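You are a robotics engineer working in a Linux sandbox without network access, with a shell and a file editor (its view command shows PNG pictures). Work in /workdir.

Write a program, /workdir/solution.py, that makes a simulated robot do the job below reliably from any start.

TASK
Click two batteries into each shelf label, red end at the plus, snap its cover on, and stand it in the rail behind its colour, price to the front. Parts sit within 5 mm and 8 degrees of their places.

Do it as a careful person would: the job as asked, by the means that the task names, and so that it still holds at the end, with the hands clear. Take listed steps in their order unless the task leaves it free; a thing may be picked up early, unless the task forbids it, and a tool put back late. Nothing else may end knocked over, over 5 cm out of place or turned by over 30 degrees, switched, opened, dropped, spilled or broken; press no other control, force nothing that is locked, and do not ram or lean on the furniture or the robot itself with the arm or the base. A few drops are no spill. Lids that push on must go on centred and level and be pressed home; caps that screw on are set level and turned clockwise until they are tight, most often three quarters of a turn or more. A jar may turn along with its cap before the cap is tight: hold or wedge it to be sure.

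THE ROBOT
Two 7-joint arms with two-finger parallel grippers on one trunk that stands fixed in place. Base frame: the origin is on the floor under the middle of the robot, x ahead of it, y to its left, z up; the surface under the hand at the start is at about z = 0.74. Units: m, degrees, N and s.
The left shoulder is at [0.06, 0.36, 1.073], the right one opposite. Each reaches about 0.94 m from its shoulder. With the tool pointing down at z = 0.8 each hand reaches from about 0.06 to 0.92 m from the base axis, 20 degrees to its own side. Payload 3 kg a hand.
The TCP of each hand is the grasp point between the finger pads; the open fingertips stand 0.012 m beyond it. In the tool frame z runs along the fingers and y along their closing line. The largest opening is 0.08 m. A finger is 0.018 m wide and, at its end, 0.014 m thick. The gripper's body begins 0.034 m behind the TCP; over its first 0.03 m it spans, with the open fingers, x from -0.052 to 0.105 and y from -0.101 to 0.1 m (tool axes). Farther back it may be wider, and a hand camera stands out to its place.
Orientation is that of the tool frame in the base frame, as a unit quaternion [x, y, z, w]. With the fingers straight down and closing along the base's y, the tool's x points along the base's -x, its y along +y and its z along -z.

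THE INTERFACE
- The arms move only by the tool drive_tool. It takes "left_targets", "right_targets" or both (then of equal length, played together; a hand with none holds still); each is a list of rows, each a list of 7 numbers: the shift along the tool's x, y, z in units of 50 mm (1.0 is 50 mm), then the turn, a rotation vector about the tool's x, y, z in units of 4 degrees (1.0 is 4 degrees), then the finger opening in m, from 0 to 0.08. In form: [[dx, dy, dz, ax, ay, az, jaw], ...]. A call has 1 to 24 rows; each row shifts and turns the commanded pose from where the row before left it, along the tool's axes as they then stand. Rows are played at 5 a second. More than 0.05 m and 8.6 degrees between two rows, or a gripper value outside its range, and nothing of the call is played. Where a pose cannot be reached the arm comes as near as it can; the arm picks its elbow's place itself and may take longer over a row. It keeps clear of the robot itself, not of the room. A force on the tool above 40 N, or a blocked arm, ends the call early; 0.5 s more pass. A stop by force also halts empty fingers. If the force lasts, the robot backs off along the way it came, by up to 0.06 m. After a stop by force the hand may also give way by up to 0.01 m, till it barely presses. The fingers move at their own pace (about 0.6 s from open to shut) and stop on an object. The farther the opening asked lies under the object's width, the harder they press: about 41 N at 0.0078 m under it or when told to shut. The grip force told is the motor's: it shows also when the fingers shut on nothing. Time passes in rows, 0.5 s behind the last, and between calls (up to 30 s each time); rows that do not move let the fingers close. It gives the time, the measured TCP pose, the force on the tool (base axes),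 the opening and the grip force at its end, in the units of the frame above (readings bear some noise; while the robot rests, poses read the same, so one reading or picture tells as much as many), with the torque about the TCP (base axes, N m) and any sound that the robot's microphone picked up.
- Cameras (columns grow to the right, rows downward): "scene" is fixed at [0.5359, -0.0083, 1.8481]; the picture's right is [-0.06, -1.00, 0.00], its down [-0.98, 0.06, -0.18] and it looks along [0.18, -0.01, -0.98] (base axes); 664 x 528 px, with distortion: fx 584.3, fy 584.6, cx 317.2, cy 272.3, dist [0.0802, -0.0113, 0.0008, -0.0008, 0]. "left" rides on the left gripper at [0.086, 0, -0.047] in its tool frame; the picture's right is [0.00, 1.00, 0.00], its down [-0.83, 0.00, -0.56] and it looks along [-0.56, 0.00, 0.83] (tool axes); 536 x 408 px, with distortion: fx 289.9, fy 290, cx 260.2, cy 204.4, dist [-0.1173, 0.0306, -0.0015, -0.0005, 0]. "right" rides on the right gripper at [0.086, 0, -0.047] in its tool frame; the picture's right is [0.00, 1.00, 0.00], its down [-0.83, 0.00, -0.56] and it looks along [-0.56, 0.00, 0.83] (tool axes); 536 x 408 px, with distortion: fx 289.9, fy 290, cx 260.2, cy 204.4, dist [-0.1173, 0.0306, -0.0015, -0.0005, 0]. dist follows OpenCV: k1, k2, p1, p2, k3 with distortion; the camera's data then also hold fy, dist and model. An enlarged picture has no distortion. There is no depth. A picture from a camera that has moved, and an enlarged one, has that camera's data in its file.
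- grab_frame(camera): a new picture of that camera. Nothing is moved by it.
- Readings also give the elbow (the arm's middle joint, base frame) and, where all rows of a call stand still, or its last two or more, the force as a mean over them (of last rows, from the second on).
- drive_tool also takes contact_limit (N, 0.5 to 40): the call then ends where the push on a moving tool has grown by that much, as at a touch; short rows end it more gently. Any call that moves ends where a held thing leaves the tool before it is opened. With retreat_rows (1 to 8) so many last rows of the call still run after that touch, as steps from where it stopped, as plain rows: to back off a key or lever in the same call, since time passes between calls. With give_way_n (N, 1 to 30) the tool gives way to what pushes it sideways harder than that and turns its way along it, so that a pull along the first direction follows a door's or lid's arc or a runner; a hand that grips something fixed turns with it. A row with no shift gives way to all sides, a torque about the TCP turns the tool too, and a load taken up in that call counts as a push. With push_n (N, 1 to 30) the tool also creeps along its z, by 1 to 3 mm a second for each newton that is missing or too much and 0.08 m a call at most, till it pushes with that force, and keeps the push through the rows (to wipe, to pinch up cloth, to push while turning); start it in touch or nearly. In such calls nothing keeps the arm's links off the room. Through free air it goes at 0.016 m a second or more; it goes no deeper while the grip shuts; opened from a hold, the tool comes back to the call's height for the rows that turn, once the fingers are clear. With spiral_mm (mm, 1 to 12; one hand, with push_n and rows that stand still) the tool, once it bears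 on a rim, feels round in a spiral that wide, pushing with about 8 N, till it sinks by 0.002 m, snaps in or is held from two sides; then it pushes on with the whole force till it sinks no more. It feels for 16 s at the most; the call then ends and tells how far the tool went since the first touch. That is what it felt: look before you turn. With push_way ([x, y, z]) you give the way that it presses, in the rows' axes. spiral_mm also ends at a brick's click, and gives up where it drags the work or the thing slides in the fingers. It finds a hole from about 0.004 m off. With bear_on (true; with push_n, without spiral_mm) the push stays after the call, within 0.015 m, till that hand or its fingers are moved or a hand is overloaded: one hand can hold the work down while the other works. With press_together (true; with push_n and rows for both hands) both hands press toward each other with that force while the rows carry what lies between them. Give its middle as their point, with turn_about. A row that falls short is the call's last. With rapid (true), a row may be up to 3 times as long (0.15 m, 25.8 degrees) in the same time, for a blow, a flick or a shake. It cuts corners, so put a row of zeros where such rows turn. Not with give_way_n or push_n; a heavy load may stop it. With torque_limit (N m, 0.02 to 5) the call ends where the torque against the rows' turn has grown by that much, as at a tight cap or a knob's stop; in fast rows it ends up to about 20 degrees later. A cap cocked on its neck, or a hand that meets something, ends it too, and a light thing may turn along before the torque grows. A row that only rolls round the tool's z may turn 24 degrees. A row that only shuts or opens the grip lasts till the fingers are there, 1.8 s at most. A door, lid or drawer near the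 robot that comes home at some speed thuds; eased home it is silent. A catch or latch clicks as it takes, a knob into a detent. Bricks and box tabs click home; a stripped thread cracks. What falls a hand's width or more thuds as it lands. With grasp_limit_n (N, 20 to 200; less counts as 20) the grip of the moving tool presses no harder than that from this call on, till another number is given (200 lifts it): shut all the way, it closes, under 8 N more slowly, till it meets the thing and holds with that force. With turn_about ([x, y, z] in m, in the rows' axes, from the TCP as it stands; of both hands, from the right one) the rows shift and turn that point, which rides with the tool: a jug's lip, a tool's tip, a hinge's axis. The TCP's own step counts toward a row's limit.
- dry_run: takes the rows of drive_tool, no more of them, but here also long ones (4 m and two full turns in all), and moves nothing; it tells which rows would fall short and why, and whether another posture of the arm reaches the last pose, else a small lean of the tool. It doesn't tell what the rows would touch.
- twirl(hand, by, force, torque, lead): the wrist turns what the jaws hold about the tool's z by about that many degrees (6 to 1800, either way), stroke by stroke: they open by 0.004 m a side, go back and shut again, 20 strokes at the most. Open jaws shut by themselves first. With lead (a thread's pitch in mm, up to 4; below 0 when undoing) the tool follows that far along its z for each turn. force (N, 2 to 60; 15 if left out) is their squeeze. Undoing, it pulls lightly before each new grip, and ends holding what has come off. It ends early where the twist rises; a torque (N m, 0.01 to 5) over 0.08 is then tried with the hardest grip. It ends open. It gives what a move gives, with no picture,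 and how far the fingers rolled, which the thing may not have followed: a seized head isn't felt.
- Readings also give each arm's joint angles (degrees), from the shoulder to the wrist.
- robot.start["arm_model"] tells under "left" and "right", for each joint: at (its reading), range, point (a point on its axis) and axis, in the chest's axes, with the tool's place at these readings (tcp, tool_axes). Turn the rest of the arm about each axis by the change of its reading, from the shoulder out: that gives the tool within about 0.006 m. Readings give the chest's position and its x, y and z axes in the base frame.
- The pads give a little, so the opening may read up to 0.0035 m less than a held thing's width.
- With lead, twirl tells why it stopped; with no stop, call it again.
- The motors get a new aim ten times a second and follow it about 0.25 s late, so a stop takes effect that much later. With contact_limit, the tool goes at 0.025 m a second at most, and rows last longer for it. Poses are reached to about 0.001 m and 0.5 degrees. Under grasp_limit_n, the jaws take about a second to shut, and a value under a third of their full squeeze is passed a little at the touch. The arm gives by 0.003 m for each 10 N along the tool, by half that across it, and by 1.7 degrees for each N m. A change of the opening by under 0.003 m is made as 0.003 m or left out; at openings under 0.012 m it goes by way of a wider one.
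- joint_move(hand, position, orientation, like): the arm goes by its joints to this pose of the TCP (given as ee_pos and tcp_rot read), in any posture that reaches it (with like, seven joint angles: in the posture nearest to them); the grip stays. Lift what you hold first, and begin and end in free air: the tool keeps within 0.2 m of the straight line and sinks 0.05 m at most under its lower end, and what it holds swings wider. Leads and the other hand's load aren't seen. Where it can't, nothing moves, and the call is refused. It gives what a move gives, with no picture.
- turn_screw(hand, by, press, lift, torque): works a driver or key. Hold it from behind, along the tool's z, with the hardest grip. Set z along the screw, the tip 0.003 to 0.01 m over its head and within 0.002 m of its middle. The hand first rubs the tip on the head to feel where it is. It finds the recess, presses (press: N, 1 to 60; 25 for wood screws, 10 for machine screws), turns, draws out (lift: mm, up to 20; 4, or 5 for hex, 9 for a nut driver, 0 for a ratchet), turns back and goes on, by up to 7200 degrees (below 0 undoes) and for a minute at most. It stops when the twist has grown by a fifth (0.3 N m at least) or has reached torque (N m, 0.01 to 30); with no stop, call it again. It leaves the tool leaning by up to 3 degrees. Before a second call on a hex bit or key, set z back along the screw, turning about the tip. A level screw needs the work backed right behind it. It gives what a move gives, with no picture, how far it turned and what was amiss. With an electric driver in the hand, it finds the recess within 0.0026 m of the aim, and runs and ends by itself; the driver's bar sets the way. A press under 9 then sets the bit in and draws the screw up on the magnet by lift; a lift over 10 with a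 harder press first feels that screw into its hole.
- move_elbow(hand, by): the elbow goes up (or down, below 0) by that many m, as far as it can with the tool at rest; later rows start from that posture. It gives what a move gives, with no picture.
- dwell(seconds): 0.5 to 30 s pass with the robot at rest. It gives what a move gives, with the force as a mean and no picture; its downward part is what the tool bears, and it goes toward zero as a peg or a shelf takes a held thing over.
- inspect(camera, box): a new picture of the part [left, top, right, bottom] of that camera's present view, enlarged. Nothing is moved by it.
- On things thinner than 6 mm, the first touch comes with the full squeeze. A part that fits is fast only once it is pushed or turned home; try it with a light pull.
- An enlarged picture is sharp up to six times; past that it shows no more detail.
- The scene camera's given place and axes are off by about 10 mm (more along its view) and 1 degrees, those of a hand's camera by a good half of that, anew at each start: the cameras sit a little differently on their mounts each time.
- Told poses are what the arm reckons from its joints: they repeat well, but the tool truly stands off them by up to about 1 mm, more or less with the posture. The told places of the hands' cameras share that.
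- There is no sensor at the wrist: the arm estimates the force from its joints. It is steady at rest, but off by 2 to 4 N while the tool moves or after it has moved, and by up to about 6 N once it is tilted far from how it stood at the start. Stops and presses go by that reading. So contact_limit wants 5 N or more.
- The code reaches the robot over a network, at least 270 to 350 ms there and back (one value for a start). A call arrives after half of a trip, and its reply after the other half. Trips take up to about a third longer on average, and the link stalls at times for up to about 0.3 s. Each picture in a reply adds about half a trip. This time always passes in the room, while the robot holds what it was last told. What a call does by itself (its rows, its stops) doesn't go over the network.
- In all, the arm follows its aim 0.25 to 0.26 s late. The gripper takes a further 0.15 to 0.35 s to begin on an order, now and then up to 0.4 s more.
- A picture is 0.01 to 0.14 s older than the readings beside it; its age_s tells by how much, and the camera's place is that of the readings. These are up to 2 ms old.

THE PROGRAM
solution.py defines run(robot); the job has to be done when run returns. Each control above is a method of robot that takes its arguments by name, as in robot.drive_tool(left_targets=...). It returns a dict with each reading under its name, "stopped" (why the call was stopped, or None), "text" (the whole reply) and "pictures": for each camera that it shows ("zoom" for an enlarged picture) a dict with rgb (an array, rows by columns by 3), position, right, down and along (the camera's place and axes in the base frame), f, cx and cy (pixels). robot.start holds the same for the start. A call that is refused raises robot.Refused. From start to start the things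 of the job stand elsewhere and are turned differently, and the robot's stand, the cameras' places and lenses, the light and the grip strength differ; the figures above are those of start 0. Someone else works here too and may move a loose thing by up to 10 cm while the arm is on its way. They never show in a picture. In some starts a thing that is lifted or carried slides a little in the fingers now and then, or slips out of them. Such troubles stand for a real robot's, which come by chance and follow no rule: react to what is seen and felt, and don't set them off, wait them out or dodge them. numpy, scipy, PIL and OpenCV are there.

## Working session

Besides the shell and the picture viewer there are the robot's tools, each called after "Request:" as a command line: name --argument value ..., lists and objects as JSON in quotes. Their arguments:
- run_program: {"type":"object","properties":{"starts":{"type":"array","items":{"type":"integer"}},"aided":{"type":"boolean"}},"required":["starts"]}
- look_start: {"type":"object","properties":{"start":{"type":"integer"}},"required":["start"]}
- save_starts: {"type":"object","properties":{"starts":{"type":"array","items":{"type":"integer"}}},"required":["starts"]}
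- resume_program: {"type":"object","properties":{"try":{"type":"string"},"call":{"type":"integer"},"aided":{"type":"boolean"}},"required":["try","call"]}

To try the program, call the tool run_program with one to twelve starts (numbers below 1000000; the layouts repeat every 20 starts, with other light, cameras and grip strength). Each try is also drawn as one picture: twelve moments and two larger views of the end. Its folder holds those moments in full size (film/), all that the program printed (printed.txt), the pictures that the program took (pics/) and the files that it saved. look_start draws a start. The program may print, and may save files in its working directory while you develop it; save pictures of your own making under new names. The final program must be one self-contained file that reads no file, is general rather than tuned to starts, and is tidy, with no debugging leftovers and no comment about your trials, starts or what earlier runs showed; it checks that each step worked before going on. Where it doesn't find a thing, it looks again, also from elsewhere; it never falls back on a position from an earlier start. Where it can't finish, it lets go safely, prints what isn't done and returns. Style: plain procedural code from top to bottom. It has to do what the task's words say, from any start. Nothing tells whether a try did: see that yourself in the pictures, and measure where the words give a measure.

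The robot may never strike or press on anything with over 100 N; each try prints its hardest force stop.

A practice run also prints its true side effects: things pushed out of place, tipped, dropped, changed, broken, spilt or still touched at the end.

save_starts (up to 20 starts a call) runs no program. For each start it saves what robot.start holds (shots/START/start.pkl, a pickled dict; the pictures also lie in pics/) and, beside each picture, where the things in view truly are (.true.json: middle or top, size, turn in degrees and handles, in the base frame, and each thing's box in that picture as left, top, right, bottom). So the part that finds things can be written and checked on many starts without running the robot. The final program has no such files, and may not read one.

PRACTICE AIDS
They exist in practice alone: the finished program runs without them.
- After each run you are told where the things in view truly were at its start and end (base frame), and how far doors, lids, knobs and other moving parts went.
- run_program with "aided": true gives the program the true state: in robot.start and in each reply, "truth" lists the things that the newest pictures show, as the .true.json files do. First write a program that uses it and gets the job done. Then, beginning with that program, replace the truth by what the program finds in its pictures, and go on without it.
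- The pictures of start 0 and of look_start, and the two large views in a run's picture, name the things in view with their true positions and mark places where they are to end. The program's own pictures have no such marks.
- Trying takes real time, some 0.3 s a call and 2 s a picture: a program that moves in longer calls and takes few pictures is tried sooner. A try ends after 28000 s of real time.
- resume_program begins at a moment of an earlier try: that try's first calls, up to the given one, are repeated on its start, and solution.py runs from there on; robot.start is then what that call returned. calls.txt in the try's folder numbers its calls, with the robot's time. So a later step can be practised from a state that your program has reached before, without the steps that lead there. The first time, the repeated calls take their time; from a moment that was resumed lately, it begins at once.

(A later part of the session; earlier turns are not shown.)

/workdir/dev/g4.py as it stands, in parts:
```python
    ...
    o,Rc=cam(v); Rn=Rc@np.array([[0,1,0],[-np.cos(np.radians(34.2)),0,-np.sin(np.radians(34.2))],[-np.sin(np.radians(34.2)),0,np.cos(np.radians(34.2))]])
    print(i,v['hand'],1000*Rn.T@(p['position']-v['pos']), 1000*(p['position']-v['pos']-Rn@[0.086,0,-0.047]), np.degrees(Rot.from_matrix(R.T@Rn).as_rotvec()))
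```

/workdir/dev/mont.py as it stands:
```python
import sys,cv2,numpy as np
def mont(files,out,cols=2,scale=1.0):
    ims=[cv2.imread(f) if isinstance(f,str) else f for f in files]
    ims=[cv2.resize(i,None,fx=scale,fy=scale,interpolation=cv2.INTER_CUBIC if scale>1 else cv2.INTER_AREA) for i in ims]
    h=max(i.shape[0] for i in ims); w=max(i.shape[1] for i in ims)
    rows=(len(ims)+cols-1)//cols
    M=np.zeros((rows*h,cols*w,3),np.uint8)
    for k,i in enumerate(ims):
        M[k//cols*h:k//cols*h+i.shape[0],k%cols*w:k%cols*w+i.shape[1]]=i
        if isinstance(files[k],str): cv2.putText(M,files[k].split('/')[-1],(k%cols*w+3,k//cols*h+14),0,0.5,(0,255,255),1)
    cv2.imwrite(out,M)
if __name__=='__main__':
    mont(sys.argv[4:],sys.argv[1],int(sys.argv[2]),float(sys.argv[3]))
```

```bash
mkdir -p /workdir/dev/src; cd /workdir/dev/src; cat > 00_head.py <<'E'
"""Put batteries and covers on three shelf labels and stand them in the rail.

Parts are found by fitting small edge models to the hand cameras' pictures.
A label is laid where both arms reach it; the left hand brings its batteries
and the right hand its cover. The left hand then passes it to the right hand,
which stands it in the pocket behind the tag of its colour.

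Lengths are in metres, angles in degrees, and poses are 4 x 4 matrices.
"""
from types import SimpleNamespace as Record

import cv2
import numpy as np
from numpy.linalg import inv, norm
from scipy.optimize import least_squares
from scipy.spatial.transform import Rotation

HANDS = ("left", "right")
COLOURS = ("pink", "yellow", "teal")
TONES = COLOURS + ("red", "blue", "grey", "green")

# A label's frame lies in the middle of its price face: x runs to the bare
# tongue, y to the plus marks and z out of the battery side.
PLATE = (0.076, 0.059, 0.0075)
BAYS = (-0.0185, 0.0025)
COVER = (0.054, 0.059, 0.014)
COVER_X = -0.008
BATTERY_LENGTH = 0.044
BATTERY_RADIUS = 0.00525
RED_LENGTH = 0.0125
BATTERY_REST = 0.006      # a battery lies this far over its seat before it clicks
COVER_REST = 0.0015       # the same for a cover
CRADLE_TOP = 0.010        # heights over the board
CRADLE_AXIS = 0.013
TAG_HEIGHT = 0.012
POCKET_DEPTH = 0.015
POCKET_X = 0.026          # from the middle of a tag to the middle of its pocket
BOARD_TOP = 0.748         # first guess, from the given table height
FINGERTIP = 0.0123        # from the TCP to the end of the fingers

S = Record()              # the robot, its last readings and what is known of the scene


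class Setback(Exception):
    """A step did not work out; the scene has to be looked at again."""


# ------------------------------------------------------------------ geometry

def frame(x=0.0, y=0.0, z=0.0, yaw=0.0, pitch=0.0, roll=0.0):
    pose = np.eye(4)
    pose[:3, :3] = Rotation.from_euler("ZYX", [yaw, pitch, roll], degrees=True).as_matrix()
    pose[:3, 3] = x, y, z
    return pose


def nudge(step):
    """The pose of a shift and a rotation vector (radians)."""
    pose = np.eye(4)
    pose[:3, :3] = cv2.Rodrigues(np.array(step[3:], float))[0]
    pose[:3, 3] = step[:3]
    return pose


def difference(first, second):
    """The step that leads from one pose to another, in the axes of the first."""
    between = inv(first) @ second
    return np.r_[between[:3, 3], Rotation.from_matrix(between[:3, :3]).as_rotvec()]


def carry(pose, points):
    return np.asarray(points) @ pose[:3, :3].T + pose[:3, 3]


def unit(vectors):
    return vectors / np.maximum(norm(vectors, axis=-1, keepdims=True), 1e-12)


def wrap(angle):
    return (angle + 180.0) % 360.0 - 180.0


def heading(vector):
    return np.degrees(np.arctan2(vector[1], vector[0]))


def gap(first, second):
    """How far apart two poses are, seen from above."""
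    return norm(first[:2, 3] - second[:2, 3])


def box(xs, ys, zs):
    """A box as its pose and half sizes."""
    spans = np.array([xs, ys, zs], float)
    return frame(*spans.mean(axis=1)), np.abs(spans[:, 1] - spans[:, 0]) / 2


def moved(boxes, pose):
    return [(pose @ place, half) for place, half in boxes]


def grown(boxes, margin):
    return [(place, half + margin) for place, half in boxes]


def hidden(points, eye, boxes):
    """Which points have one of the boxes between them and the eye."""
    result = np.zeros(len(points), bool)
    for place, half in boxes:
        start = (points - place[:3, 3]) @ place[:3, :3]
        ray = (eye - points) @ place[:3, :3] + 1e-12
        near, far = (-half - start) / ray, (half - start) / ray
        enter = np.maximum(np.minimum(near, far).max(axis=1), 0.0)
        result |= enter < np.minimum(np.maximum(near, far).min(axis=1), 1.0)
    return result


def finger_boxes(opening):
    boxes = []
    for side in (-1, 1):
        for half_x, ys, zs in ((0.009, (0.0, 0.014), (-0.007, FINGERTIP)),
                               (0.0095, (0.008, 0.021), (-0.015, -0.007)),
                               (0.0105, (0.012, 0.026), (-0.040, -0.015))):
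            boxes.append(box((-half_x, half_x), side * (opening / 2 + np.array(ys)), zs))
    return boxes


def palm_boxes():
    return [box((-0.025, 0.025), (-0.101, 0.101), (-0.09, -0.034)),
            box((-0.052, 0.105), (-0.025, 0.025), (-0.08, -0.034))]


E
cat > 10_models.py <<'E'
# -------------------------------------------------------------------- models
# A model has boxes, which hide things, and points along its edges. An edge
# point shows when its "front" face looks at the camera and its "back" face
# looks away; its tone then lies on the inner side of the edge only.

EDGE = np.dtype([(name, float, 3) for name in ("point", "along", "out", "front", "back")]
                + [("tone", int)])


def edge(start, end, out, front, back, tone):
    start, end = np.array(start, float), np.array(end, float)
    count = max(1, int(norm(end - start) / 0.0025))
    points = np.zeros(count, EDGE)
    points["point"] = start + np.outer(np.arange(1, count + 1) / (count + 1), end - start)
    points["along"], points["out"] = unit(end - start), unit(np.array(out, float))
    points["front"], points["back"], points["tone"] = front, back, TONES.index(tone)
    return points


def rectangle(xs, ys):
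    return np.array([(xs[0], ys[0]), (xs[1], ys[0]), (xs[1], ys[1]), (xs[0], ys[1])])


def prism(outline, low, high, tone):
    """A convex solid of one tone; its outline runs anticlockwise."""
    following = np.roll(outline, -1, axis=0)
    sides = unit(np.cross(np.c_[following - outline, np.zeros(len(outline))], (0, 0, 1)))
    up = np.array([0.0, 0.0, 1.0])
    edges = []
    for a, b, side, next_side in zip(outline, following, sides, np.roll(sides, -1, axis=0)):
        for start, end, other in (((*a, high), (*b, high), up), ((*a, low), (*b, low), -up),
                                  ((*b, low), (*b, high), next_side)):
            edges += [edge(start, end, side + other, side, other, tone),
                      edge(start, end, side + other, other, side, tone)]
    bounds = box(*np.c_[outline.min(axis=0), outline.max(axis=0)], (low, high))
    return Record(edges=np.concatenate(edges), boxes=grown([bounds], -0.0002))


def patch(xs, ys, z, tone, facing=1, hole=False):
    """A printed rectangle of this tone, or a hole in a face of this tone."""
    outline = rectangle(xs, ys)
    normal = np.array([0, 0, facing])
    edges = [edge((*a, z), (*b, z), np.cross((*(b - a), 0), (0, 0, -1 if hole else 1)),
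                  normal, -normal, tone)
             for a, b in zip(outline, np.roll(outline, -1, axis=0))]
    return Record(edges=np.concatenate(edges), boxes=[])


def placed(model, pose):
    edges = model.edges.copy()
    edges["point"] = carry(pose, edges["point"])
    for name in ("along", "out", "front", "back"):
        edges[name] = edges[name] @ pose[:3, :3].T
    return Record(edges=edges, boxes=moved(model.boxes, pose))


def joined(models, boxes=()):
    return Record(edges=np.concatenate([model.edges for model in models]),
                  boxes=[each for model in models for each in model.boxes] + list(boxes))


def slab(size, tone):
    length, width, height = size
    return prism(rectangle((-length / 2, length / 2), (-width / 2, width / 2)), 0, height, tone)


def battery_model():
    """The frame lies in the battery's middle, with x towards the red end."""
    angles = np.radians(np.arange(0, 360, 18))
    ring = 1.004 * BATTERY_RADIUS * np.c_[np.cos(angles), np.sin(angles)]
    end = BATTERY_LENGTH / 2
    return placed(joined([prism(ring, -end, end - RED_LENGTH, "blue"),
                          prism(ring, end - RED_LENGTH, end, "red")]), frame(pitch=90))


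def battery_seat(bay):
    return frame(BAYS[bay], 0, PLATE[2] + BATTERY_RADIUS, yaw=90)


def cover_seat():
    return frame(COVER_X, 0, PLATE[2])


def label_model(colour, filled=(), covered=False):
    top = PLATE[2]
    parts = [slab(PLATE, colour),
             patch((-0.0335, 0.021), (-0.0255, 0.0255), 0, colour, facing=-1, hole=True)]
    if covered:
        return joined(parts + [placed(slab(COVER, "grey"), cover_seat())])
    ribs = [box((-0.0325, 0.0165), (side * 0.023, side * 0.027), (top, 0.015))
            for side in (-1, 1)]
    for bay, x in enumerate(BAYS):
        ribs += [box((x + side * 0.0055, x + side * 0.009), (y - 0.003, y + 0.003), (top, 0.0145))
                 for side in (-1, 1) for y in (-0.015, 0.015)]
        if bay in filled:
            parts.append(placed(battery_model(), battery_seat(bay)))
        else:
            strip = (x - 0.004, x + 0.004)
            parts += [patch(strip, (-0.0212, 0.0212), top, colour, hole=True),
                      patch(strip, (0.0082, 0.0212), top, "red")]
    return joined(parts, grown(ribs, 0.0004))


def tag_model(colour):
    """The frame lies in the middle of a rail's tag, with x towards its pocket."""
    return patch((-0.010, 0.010), (-0.032, 0.032), 0, colour)


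E
cat > 20_vision.py <<'E'
# -------------------------------------------------------------------- vision

def ramp(values, low, high):
    return np.clip((values - low) / (high - low), 0.0, 1.0)


def tone_maps(rgb):
    """For each pixel, how well it fits each of TONES, from 0 to 1."""
    hue = cv2.cvtColor(rgb, cv2.COLOR_RGB2HSV)[..., 0]
    peak = rgb.max(axis=2) + 6
    strength = (peak - 6 - rgb.min(axis=2)) / peak
    greenness = (rgb[..., 1] - (rgb[..., 0] + rgb[..., 2]) / 2) / peak

    def band(middle, half, weakest):
        inside = 1 - ramp(np.abs(wrap(hue - middle)), half - 3, half + 3)
        return inside * ramp(strength, weakest - 0.05, weakest + 0.05)

    grey = (1 - ramp(greenness, 0.08, 0.14)) * (1 - ramp(strength, 0.25, 0.35))
    return np.dstack([band(320, 27, 0.22), band(55, 15, 0.48), band(189, 16, 0.34),
                      band(3, 15, 0.45), band(228, 22, 0.40), grey,
                      band(138, 35, 0.13) * ramp(greenness, 0.08, 0.14)])


def white_balance(rgb):
    """Channel gains that give the green board its usual tint, if it is in view."""
    smooth = cv2.GaussianBlur(rgb.astype(np.float32), (0, 0), 1.5)
    board = smooth[tone_maps(smooth)[..., TONES.index("green")] > 0.8]
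    if len(board) < 2000:
        return np.ones(3, np.float32)
    tint = np.median(board, axis=0)
    return (np.array([0.735, 1.0, 0.87]) * tint[1] / tint).astype(np.float32)


def camera_pose(picture):
    pose = frame(*picture["position"])
    axes = np.array([picture["right"], picture["down"], picture["along"]]).T
    pose[:3, :3] = Rotation.from_matrix(axes).as_matrix()
    return pose


def make_view(picture, camera, gains, blockers=()):
    rgb = cv2.GaussianBlur(picture["rgb"].astype(np.float32), (0, 0), 0.8) * gains
    return Record(rgb=rgb, tones=tone_maps(rgb), camera=camera, blockers=list(blockers),
                  f=picture["f"], centre=np.array([picture["cx"], picture["cy"]]),
                  dist=np.array(picture.get("dist", (0, 0))[:2]))


def project(view, points):
    local = (points - view.camera[:3, 3]) @ view.camera[:3, :3]
    flat = local[..., :2] / np.maximum(local[..., 2:], 1e-4)
    spread = np.minimum((flat ** 2).sum(axis=-1, keepdims=True), 2.0)
    return flat * (1 + view.dist[0] * spread + view.dist[1] * spread ** 2) * view.f + view.centre


def in_picture(view, pixels, margin=0):
    size = np.array(view.rgb.shape[1::-1])
    return ((pixels >= margin) & (pixels <= size - 1 - margin)).all(axis=-1)


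def tones_at(view, pixels, tone=slice(None)):
    columns = np.clip(np.rint(pixels[..., 0]), 0, view.rgb.shape[1] - 1).astype(int)
    rows = np.clip(np.rint(pixels[..., 1]), 0, view.rgb.shape[0] - 1).astype(int)
    return view.tones[rows, columns, tone]


def top_view(view, xs, ys, z):
    """The tone maps on a level grid; what the camera does not see is zero."""
    points = np.stack(np.meshgrid(xs, ys, [z], indexing="ij"), axis=-1).reshape(-1, 3)
    pixels = project(view, points)
    seen = in_picture(view, pixels)
    seen[seen] = ~hidden(points[seen], view.camera[:3, 3], view.blockers)
    return (tones_at(view, pixels) * seen[:, None]).reshape(len(xs), len(ys), -1)


def showing_edges(view, model, pose):
    """The edge points that show, with their outward directions across the line of sight."""
    eye = carry(inv(pose), view.camera[:3, 3])
    sight = eye - model.edges["point"]
    edges = model.edges[((sight * model.edges["front"]).sum(axis=1) > 0)
                        & ((sight * model.edges["back"]).sum(axis=1) < 0)]
    edges = edges[~hidden(edges["point"], eye, model.boxes + moved(view.blockers, inv(pose)))]
    across = unit(np.cross(eye - edges["point"], edges["along"]))
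    across *= np.sign((across * edges["out"]).sum(axis=1, keepdims=True))
    return edges, across @ pose[:3, :3].T


def match_edges(view, model, pose, reach):
    """Look for each edge point in the picture, up to reach from where it should be."""
    edges, across = showing_edges(view, model, pose)
    points = carry(pose, edges["point"])
    pixels = project(view, points)
    inside = in_picture(view, pixels, 6)
    edges, across, points, pixels = edges[inside], across[inside], points[inside], pixels[inside]
    if len(edges) < 8:
        return None
    normals = unit(across @ view.camera[:3, :2])
    scale = view.f / np.median((points - view.camera[:3, 3]) @ view.camera[:3, 2])
    width, span = int(np.clip(0.001 * scale, 3, 7)), int(max(2, reach * scale))

    steps = np.arange(-span - width, span + width) + 0.5
    line = pixels[:, None] + steps[None, :, None] * normals[:, None]
    sums = np.cumsum(np.pad(tones_at(view, line, edges["tone"][:, None]), ((0, 0), (1, 0))), axis=1)
    contrast = (2 * sums[:, width:-width] - sums[:, :-2 * width] - sums[:, 2 * width:]) / width
    best = (contrast * (1 - 0.3 * np.linspace(-1, 1, 2 * span + 1) ** 2)).argmax(axis=1)
    found = contrast[np.arange(len(best)), best] > 0.3

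    # The edge lies where the colour is halfway between those of its two sides.
    offsets = (best - span).astype(float)
    for _ in range(2):
        line = pixels[:, None] + (offsets[:, None] + np.linspace(-width, width, 13))[..., None] * normals[:, None]
        colours = cv2.remap(view.rgb, line.astype(np.float32), None, cv2.INTER_LINEAR,
                            borderMode=cv2.BORDER_REPLICATE)
        inner, outer = colours[:, :3].mean(axis=1), colours[:, -3:].mean(axis=1)
        share = ((colours.mean(axis=1) - outer) * (inner - outer)).sum(axis=1)
        share /= ((inner - outer) ** 2).sum(axis=1) + 1e-6
        offsets += np.clip((share - 0.5) * 2 * width * 13 / 12, -width / 3, width / 3)
    return Record(points=edges["point"], normals=normals, found=found,
                  pixels=pixels + offsets[:, None] * normals, noise=max(0.6, 0.00025 * scale))


def misfit(view, match, pose):
    """How far each matched point lies from its edge, in units of the noise."""
    errors = project(view, carry(pose, match.points)) - match.pixels
    return (errors * match.normals).sum(axis=1) / match.noise


def softened(errors):
    """Errors for a least squares fit in which outliers count little."""
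    return np.sign(errors) * np.sqrt(np.log1p(errors ** 2))


def fit(view, model, guess, shifts, turns, reach=0.004):
    """Fit a model near a guess that is sure to within these shifts and turns (its own axes).

    Returns the pose and the share of its edge points that agree with the picture.
    """
    spread = np.maximum(np.r_[shifts, np.radians(turns)], 1e-6)
    step = np.zeros(6)
    for reach_now in (reach, reach / 2, 0.0015, 0.001):
        match = match_edges(view, model, guess @ nudge(step * spread), reach_now)
        if match is None or match.found.sum() < 8:
            return guess, 0.0
        slack = max(1.0, reach_now / 0.0015)

        def errors(trial):
            off = misfit(view, match, guess @ nudge(trial * spread))[match.found]
            return np.r_[0.5 * softened(off / slack), trial]

        step = least_squares(errors, step, method="lm", xtol=1e-4, ftol=1e-4).x
    pose = guess @ nudge(step * spread)
    return pose, agreement(view, model, pose)


def agreement(view, model, pose):
    match = match_edges(view, model, pose, 0.001)
    if match is None:
        return 0.0
    return np.mean(match.found & (np.abs(misfit(view, match, pose)) < 2.5))


def search(view, model, rest, middle, radius, count):
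    """The best few poses of a model that lies like rest, turned any way, around middle."""
    cell, margin = 0.0015, 50
    reach = int(radius / cell)
    grid = cell * np.arange(-reach - margin, reach + margin + 1)
    eye, level = view.camera[:3, 3], S.board_top + 0.008
    tones = cv2.GaussianBlur(top_view(view, middle[0] + grid, middle[1] + grid, level), (0, 0), 0.8)
    windows = np.lib.stride_tricks.sliding_window_view(tones, (2 * reach + 1,) * 2, axis=(0, 1))
    free_view = Record(camera=view.camera, blockers=[])
    yaws = np.arange(0, 360, 6)
    scores = np.zeros((len(yaws), 2 * reach + 1, 2 * reach + 1))
    for score, yaw in zip(scores, yaws):
        pose = frame(*middle[:2], yaw=yaw) @ rest
        edges, across = showing_edges(free_view, model, pose)
        for sign in (1, -1):
            rays = carry(pose, edges["point"]) - sign * 0.0022 * across - eye
            spots = eye[:2] + rays[:, :2] * (level - eye[2]) / rays[:, 2:] - middle[:2]
            cells = np.clip(np.rint(spots / cell).astype(int) + margin, 0, 2 * margin)
            score += sign * windows[cells[:, 0], cells[:, 1], edges["tone"]].mean(axis=0)
    poses = []
    while len(poses) < count and scores.max() > 0.25:
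        turn, row, column = np.unravel_index(scores.argmax(), scores.shape)
        poses.append(frame(middle[0] + (row - reach) * cell, middle[1] + (column - reach) * cell,
                           yaw=yaws[turn]) @ rest)
        alike = np.abs(wrap(yaws - yaws[turn])) < 25
        scores[alike, max(0, row - 8):row + 9, max(0, column - 8):column + 9] = 0
    return poses


E
cd ..; cat > lib.py <<'E'
import glob,sys,pickle,time
sys.path.insert(0,'/workdir/dev')
from mont import mont
for _f in sorted(glob.glob('/workdir/dev/src/*.py')): exec(compile(open(_f).read(),_f,'exec'))
np.set_printoptions(precision=2,suppress=True,linewidth=170)
def overlay(view,items,text=''):
    im=np.clip(255*(np.clip(view.rgb,0,255)/255)**0.8,0,255).astype(np.uint8)[:,:,::-1].copy()
    for model,pose in items:
        m=match_edges(view,model,pose,0.001)
        if m is None: continue
        ok=m.found&(np.abs(misfit(view,m,pose))<2.5)
        for p,o in zip(project(view,carry(pose,m.points)),ok):
            cv2.circle(im,(int(p[0]*16),int(p[1]*16)),20,(0,255,0) if o else (0,0,255),-1,cv2.LINE_AA,4)
    cv2.putText(im,text,(4,16),0,0.55,(0,255,255),1,cv2.LINE_AA)
    return im
def toneimg(view):
    pal=np.array([[200,120,255],[0,230,255],[200,200,0],[0,0,255],[255,60,0],[150,150,150],[60,130,60]])
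    return np.clip(view.tones@pal,0,255).astype(np.uint8)
def six(T): return np.r_[T[:3,3]*1000,Rotation.from_matrix(T[:3,:3]).as_euler('ZYX',degrees=True)]
E
cat > t1.py <<'E'
from lib import *
S.board_top=0.748
V=pickle.load(open('/workdir/runs/004_start13/views.pkl','rb'))
def tool(v):
    T=frame(*v['pos']); T[:3,:3]=Rotation.from_quat(v['rot']).as_matrix(); return T
mount=inv(tool(V[0]))@camera_pose(V[0]['pic'])
g=white_balance(V[0]['pic']['rgb']); print(g)
M=label_model('teal'); ims=[]; obs=[]
for i in range(10):
    v=make_view(V[i]['pic'],tool(V[i])@mount,g,grown(moved(finger_boxes(0.08),tool(V[i])),0.0015))
    t=time.time(); c=search(v,M,frame(z=0.748),np.array([0.53,-0.11]),0.03,3); t1=time.time()
    r=[fit(v,M,p,(.01,.01,.006),(1,1,8)) for p in c]
    p,q=max(r,key=lambda a:a[1]); print(i,six(p),[round(a[1],2) for a in r],round(t1-t,2),round(time.time()-t1,2))
    obs.append((tool(V[i]),v,match_edges(v,M,p,0.001)))
    if i in(0,2,5,8): ims+= [overlay(v,[(M,p)]),toneimg(v)]
def err(x):
    out=[]
    for T,v,m in obs:
        v.camera=T@mount@nudge(x[:6]); out.append(softened(misfit(v,m,frame(.536,-.1,.748)@nudge(x[6:]))[m.found]))
    return np.concatenate(out)
s=least_squares(err,np.zeros(12),x_scale=1e-3); print(s.x[:3]*1e3,np.degrees(s.x[3:6]),s.x[6:9]*1e3,np.degrees(s.x[9:]),np.std(s.fun))
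err(s.x)
for T,v,m in obs: print(six(fit(v,M,frame(.536,-.1,.748),(.01,.01,.01),(3,3,3))[0]))
np.save('mount13.npy',mount@nudge(s.x[:6]))
mont(ims,'../m1.png',4,0.9)
E
python3 t1.py
```

```text
[1.   1.   1.02]
0 [534.48 -98.56 743.45  -0.11   0.57  -0.29] [np.float64(0.98), np.float64(0.71), np.float64(0.55)] 0.14 0.1
1 [531.96 -98.72 745.34   0.02   0.16  -0.01] [np.float64(1.0), np.float64(0.68), np.float64(0.5)] 0.11 0.08
2 [536.38 -97.79 743.44  -0.01   0.74   0.51] [np.float64(0.93), np.float64(0.41), np.float64(0.57)] 0.12 0.09
3 [ 532.81 -101.27  744.37    0.01    0.88   -0.45] [np.float64(0.99), np.float64(0.57), np.float64(0.48)] 0.12 0.09
4 [ 534.64 -101.19  743.21   -0.04    0.02   -0.32] [np.float64(1.0), np.float64(0.52), np.float64(0.43)] 0.13 0.09
5 [535.01 -97.74 743.36  -0.05  -0.01  -0.19] [np.float64(1.0), np.float64(0.52), np.float64(0.64)] 0.12 0.11
6 [ 536.21 -101.62  743.02    0.07   -0.15    0.17] [np.float64(0.99), np.float64(0.52), np.float64(0.5)] 0.13 0.1
7 [ 537.55 -101.01  743.63   -0.11   -0.03    0.5 ] [np.float64(0.99), np.float64(0.57), np.float64(0.46)] 0.12 0.09
8 [ 534.98 -100.97  743.44   -0.18    0.44   -0.18] [np.float64(0.97), np.float64(0.52), np.float64(0.47)] 0.11 0.09
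9 [535.63 -98.87 743.17  -0.07   0.45   0.3 ] [np.float64(1.0)] 0.1 0.02
[-3.01  2.46 -3.24] [-0.57  0.63 -0.16] [-0.06  0.2   0.52] [-0.08  0.26  0.4 ] 0.6364761716002194
[536.11 -99.71 748.43   0.36   0.05   0.04]
[536.09 -99.87 748.57   0.19  -0.31   0.54]
[535.85 -99.71 748.47   0.47   0.28   0.23]
[ 535.62 -100.05  748.87    0.37    1.08    0.05]
[535.79 -99.55 748.17   0.45   0.46   0.11]
[536.1  -98.91 748.47   0.56   0.1    0.27]
[535.86 -99.63 747.98   0.53   0.49   0.35]
[535.91 -99.81 748.58   0.34   0.57   0.37]
[536.31 -99.88 748.57   0.46   1.12  -0.14]
[535.95 -99.29 748.62   0.63   0.09   0.75]
```

View /workdir/m1.png

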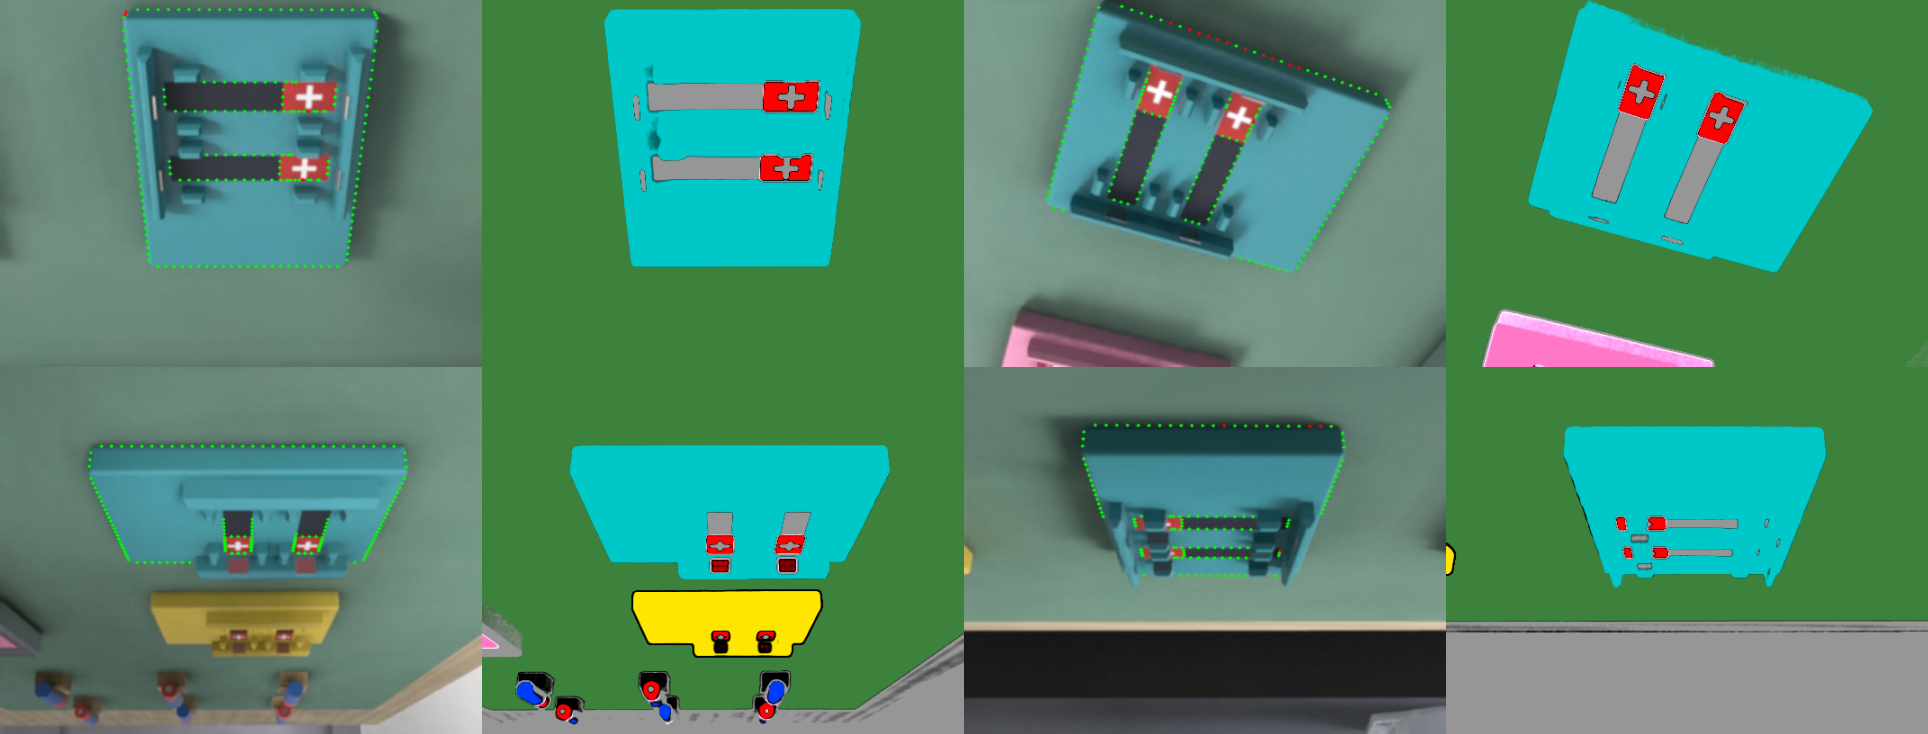

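```bash
cd /workdir; ls; ls dev dev/src runs; cat dev/src/00_head.py
```

```text
dev
m1.png
m2.png
pics
runs
shots
solution.py
start0
tab.py
dev:
base.py
c13.npy
col.py
g1.py
g2.py
g3.py
g4.py
geo.py
kin.py
last.sh
lib.py
mont.py
mount13.npy
src
t1.py

dev/src:
00_head.py
10_models.py
20_vision.py

runs:
002_start1
003_start0
004_start13
005_start13
006_start13
007_start13
008_start13
"""Put batteries and covers on three shelf labels and stand them in the rail.

Parts are found by fitting small edge models to the hand cameras' pictures.
A label is laid where both arms reach it; the left hand brings its batteries
and the right hand its cover. The left hand then passes it to the right hand,
which stands it in the pocket behind the tag of its colour.

Lengths are in metres, angles in degrees, and poses are 4 x 4 matrices.
"""
from types import SimpleNamespace as Record

import cv2
import numpy as np
from numpy.linalg import inv, norm
from scipy.optimize import least_squares
from scipy.spatial.transform import Rotation

HANDS = ("left", "right")
COLOURS = ("pink", "yellow", "teal")
TONES = COLOURS + ("red", "blue", "grey", "green")

# A label's frame lies in the middle of its price face: x runs to the bare
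# tongue, y to the plus marks and z out of the battery side.
PLATE = (0.076, 0.059, 0.0075)
BAYS = (-0.0185, 0.0025)
COVER = (0.054, 0.059, 0.014)
COVER_X = -0.008
BATTERY_LENGTH = 0.044
BATTERY_RADIUS = 0.00525
RED_LENGTH = 0.0125
BATTERY_REST = 0.006      # a battery lies this far over its seat before it clicks
COVER_REST = 0.0015       # the same for a cover
CRADLE_TOP = 0.010        # heights over the board
CRADLE_AXIS = 0.013
TAG_HEIGHT = 0.012
POCKET_DEPTH = 0.015
POCKET_X = 0.026          # from the middle of a tag to the middle of its pocket
BOARD_TOP = 0.748         # first guess, from the given table height
FINGERTIP = 0.0123        # from the TCP to the end of the fingers

S = Record()              # the robot, its last readings and what is known of the scene


class Setback(Exception):
    """A step did not work out; the scene has to be looked at again."""


# ------------------------------------------------------------------ geometry

def frame(x=0.0, y=0.0, z=0.0, yaw=0.0, pitch=0.0, roll=0.0):
    pose = np.eye(4)
    pose[:3, :3] = Rotation.from_euler("ZYX", [yaw, pitch, roll], degrees=True).as_matrix()
    pose[:3, 3] = x, y, z
    return pose


def nudge(step):
    """The pose of a shift and a rotation vector (radians)."""
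    pose = np.eye(4)
    pose[:3, :3] = cv2.Rodrigues(np.array(step[3:], float))[0]
    pose[:3, 3] = step[:3]
    return pose


def difference(first, second):
    """The step that leads from one pose to another, in the axes of the first."""
    between = inv(first) @ second
    return np.r_[between[:3, 3], Rotation.from_matrix(between[:3, :3]).as_rotvec()]


def carry(pose, points):
    return np.asarray(points) @ pose[:3, :3].T + pose[:3, 3]


def unit(vectors):
    return vectors / np.maximum(norm(vectors, axis=-1, keepdims=True), 1e-12)


def wrap(angle):
    return (angle + 180.0) % 360.0 - 180.0


def heading(vector):
    return np.degrees(np.arctan2(vector[1], vector[0]))


def gap(first, second):
    """How far apart two poses are, seen from above."""
    return norm(first[:2, 3] - second[:2, 3])


def box(xs, ys, zs):
    """A box as its pose and half sizes."""
    spans = np.array([xs, ys, zs], float)
    return frame(*spans.mean(axis=1)), np.abs(spans[:, 1] - spans[:, 0]) / 2


def moved(boxes, pose):
    return [(pose @ place, half) for place, half in boxes]


def grown(boxes, margin):
    return [(place, half + margin) for place, half in boxes]


def hidden(points, eye, boxes):
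    """Which points have one of the boxes between them and the eye."""
    result = np.zeros(len(points), bool)
    for place, half in boxes:
        start = (points - place[:3, 3]) @ place[:3, :3]
        ray = (eye - points) @ place[:3, :3] + 1e-12
        near, far = (-half - start) / ray, (half - start) / ray
        enter = np.maximum(np.minimum(near, far).max(axis=1), 0.0)
        result |= enter < np.minimum(np.maximum(near, far).min(axis=1), 1.0)
    return result


def finger_boxes(opening):
    boxes = []
    for side in (-1, 1):
        for half_x, ys, zs in ((0.009, (0.0, 0.014), (-0.007, FINGERTIP)),
                               (0.0095, (0.008, 0.021), (-0.015, -0.007)),
                               (0.0105, (0.012, 0.026), (-0.040, -0.015))):
            boxes.append(box((-half_x, half_x), side * (opening / 2 + np.array(ys)), zs))
    return boxes


def palm_boxes():
    return [box((-0.025, 0.025), (-0.101, 0.101), (-0.09, -0.034)),
            box((-0.052, 0.105), (-0.025, 0.025), (-0.08, -0.034))]
```

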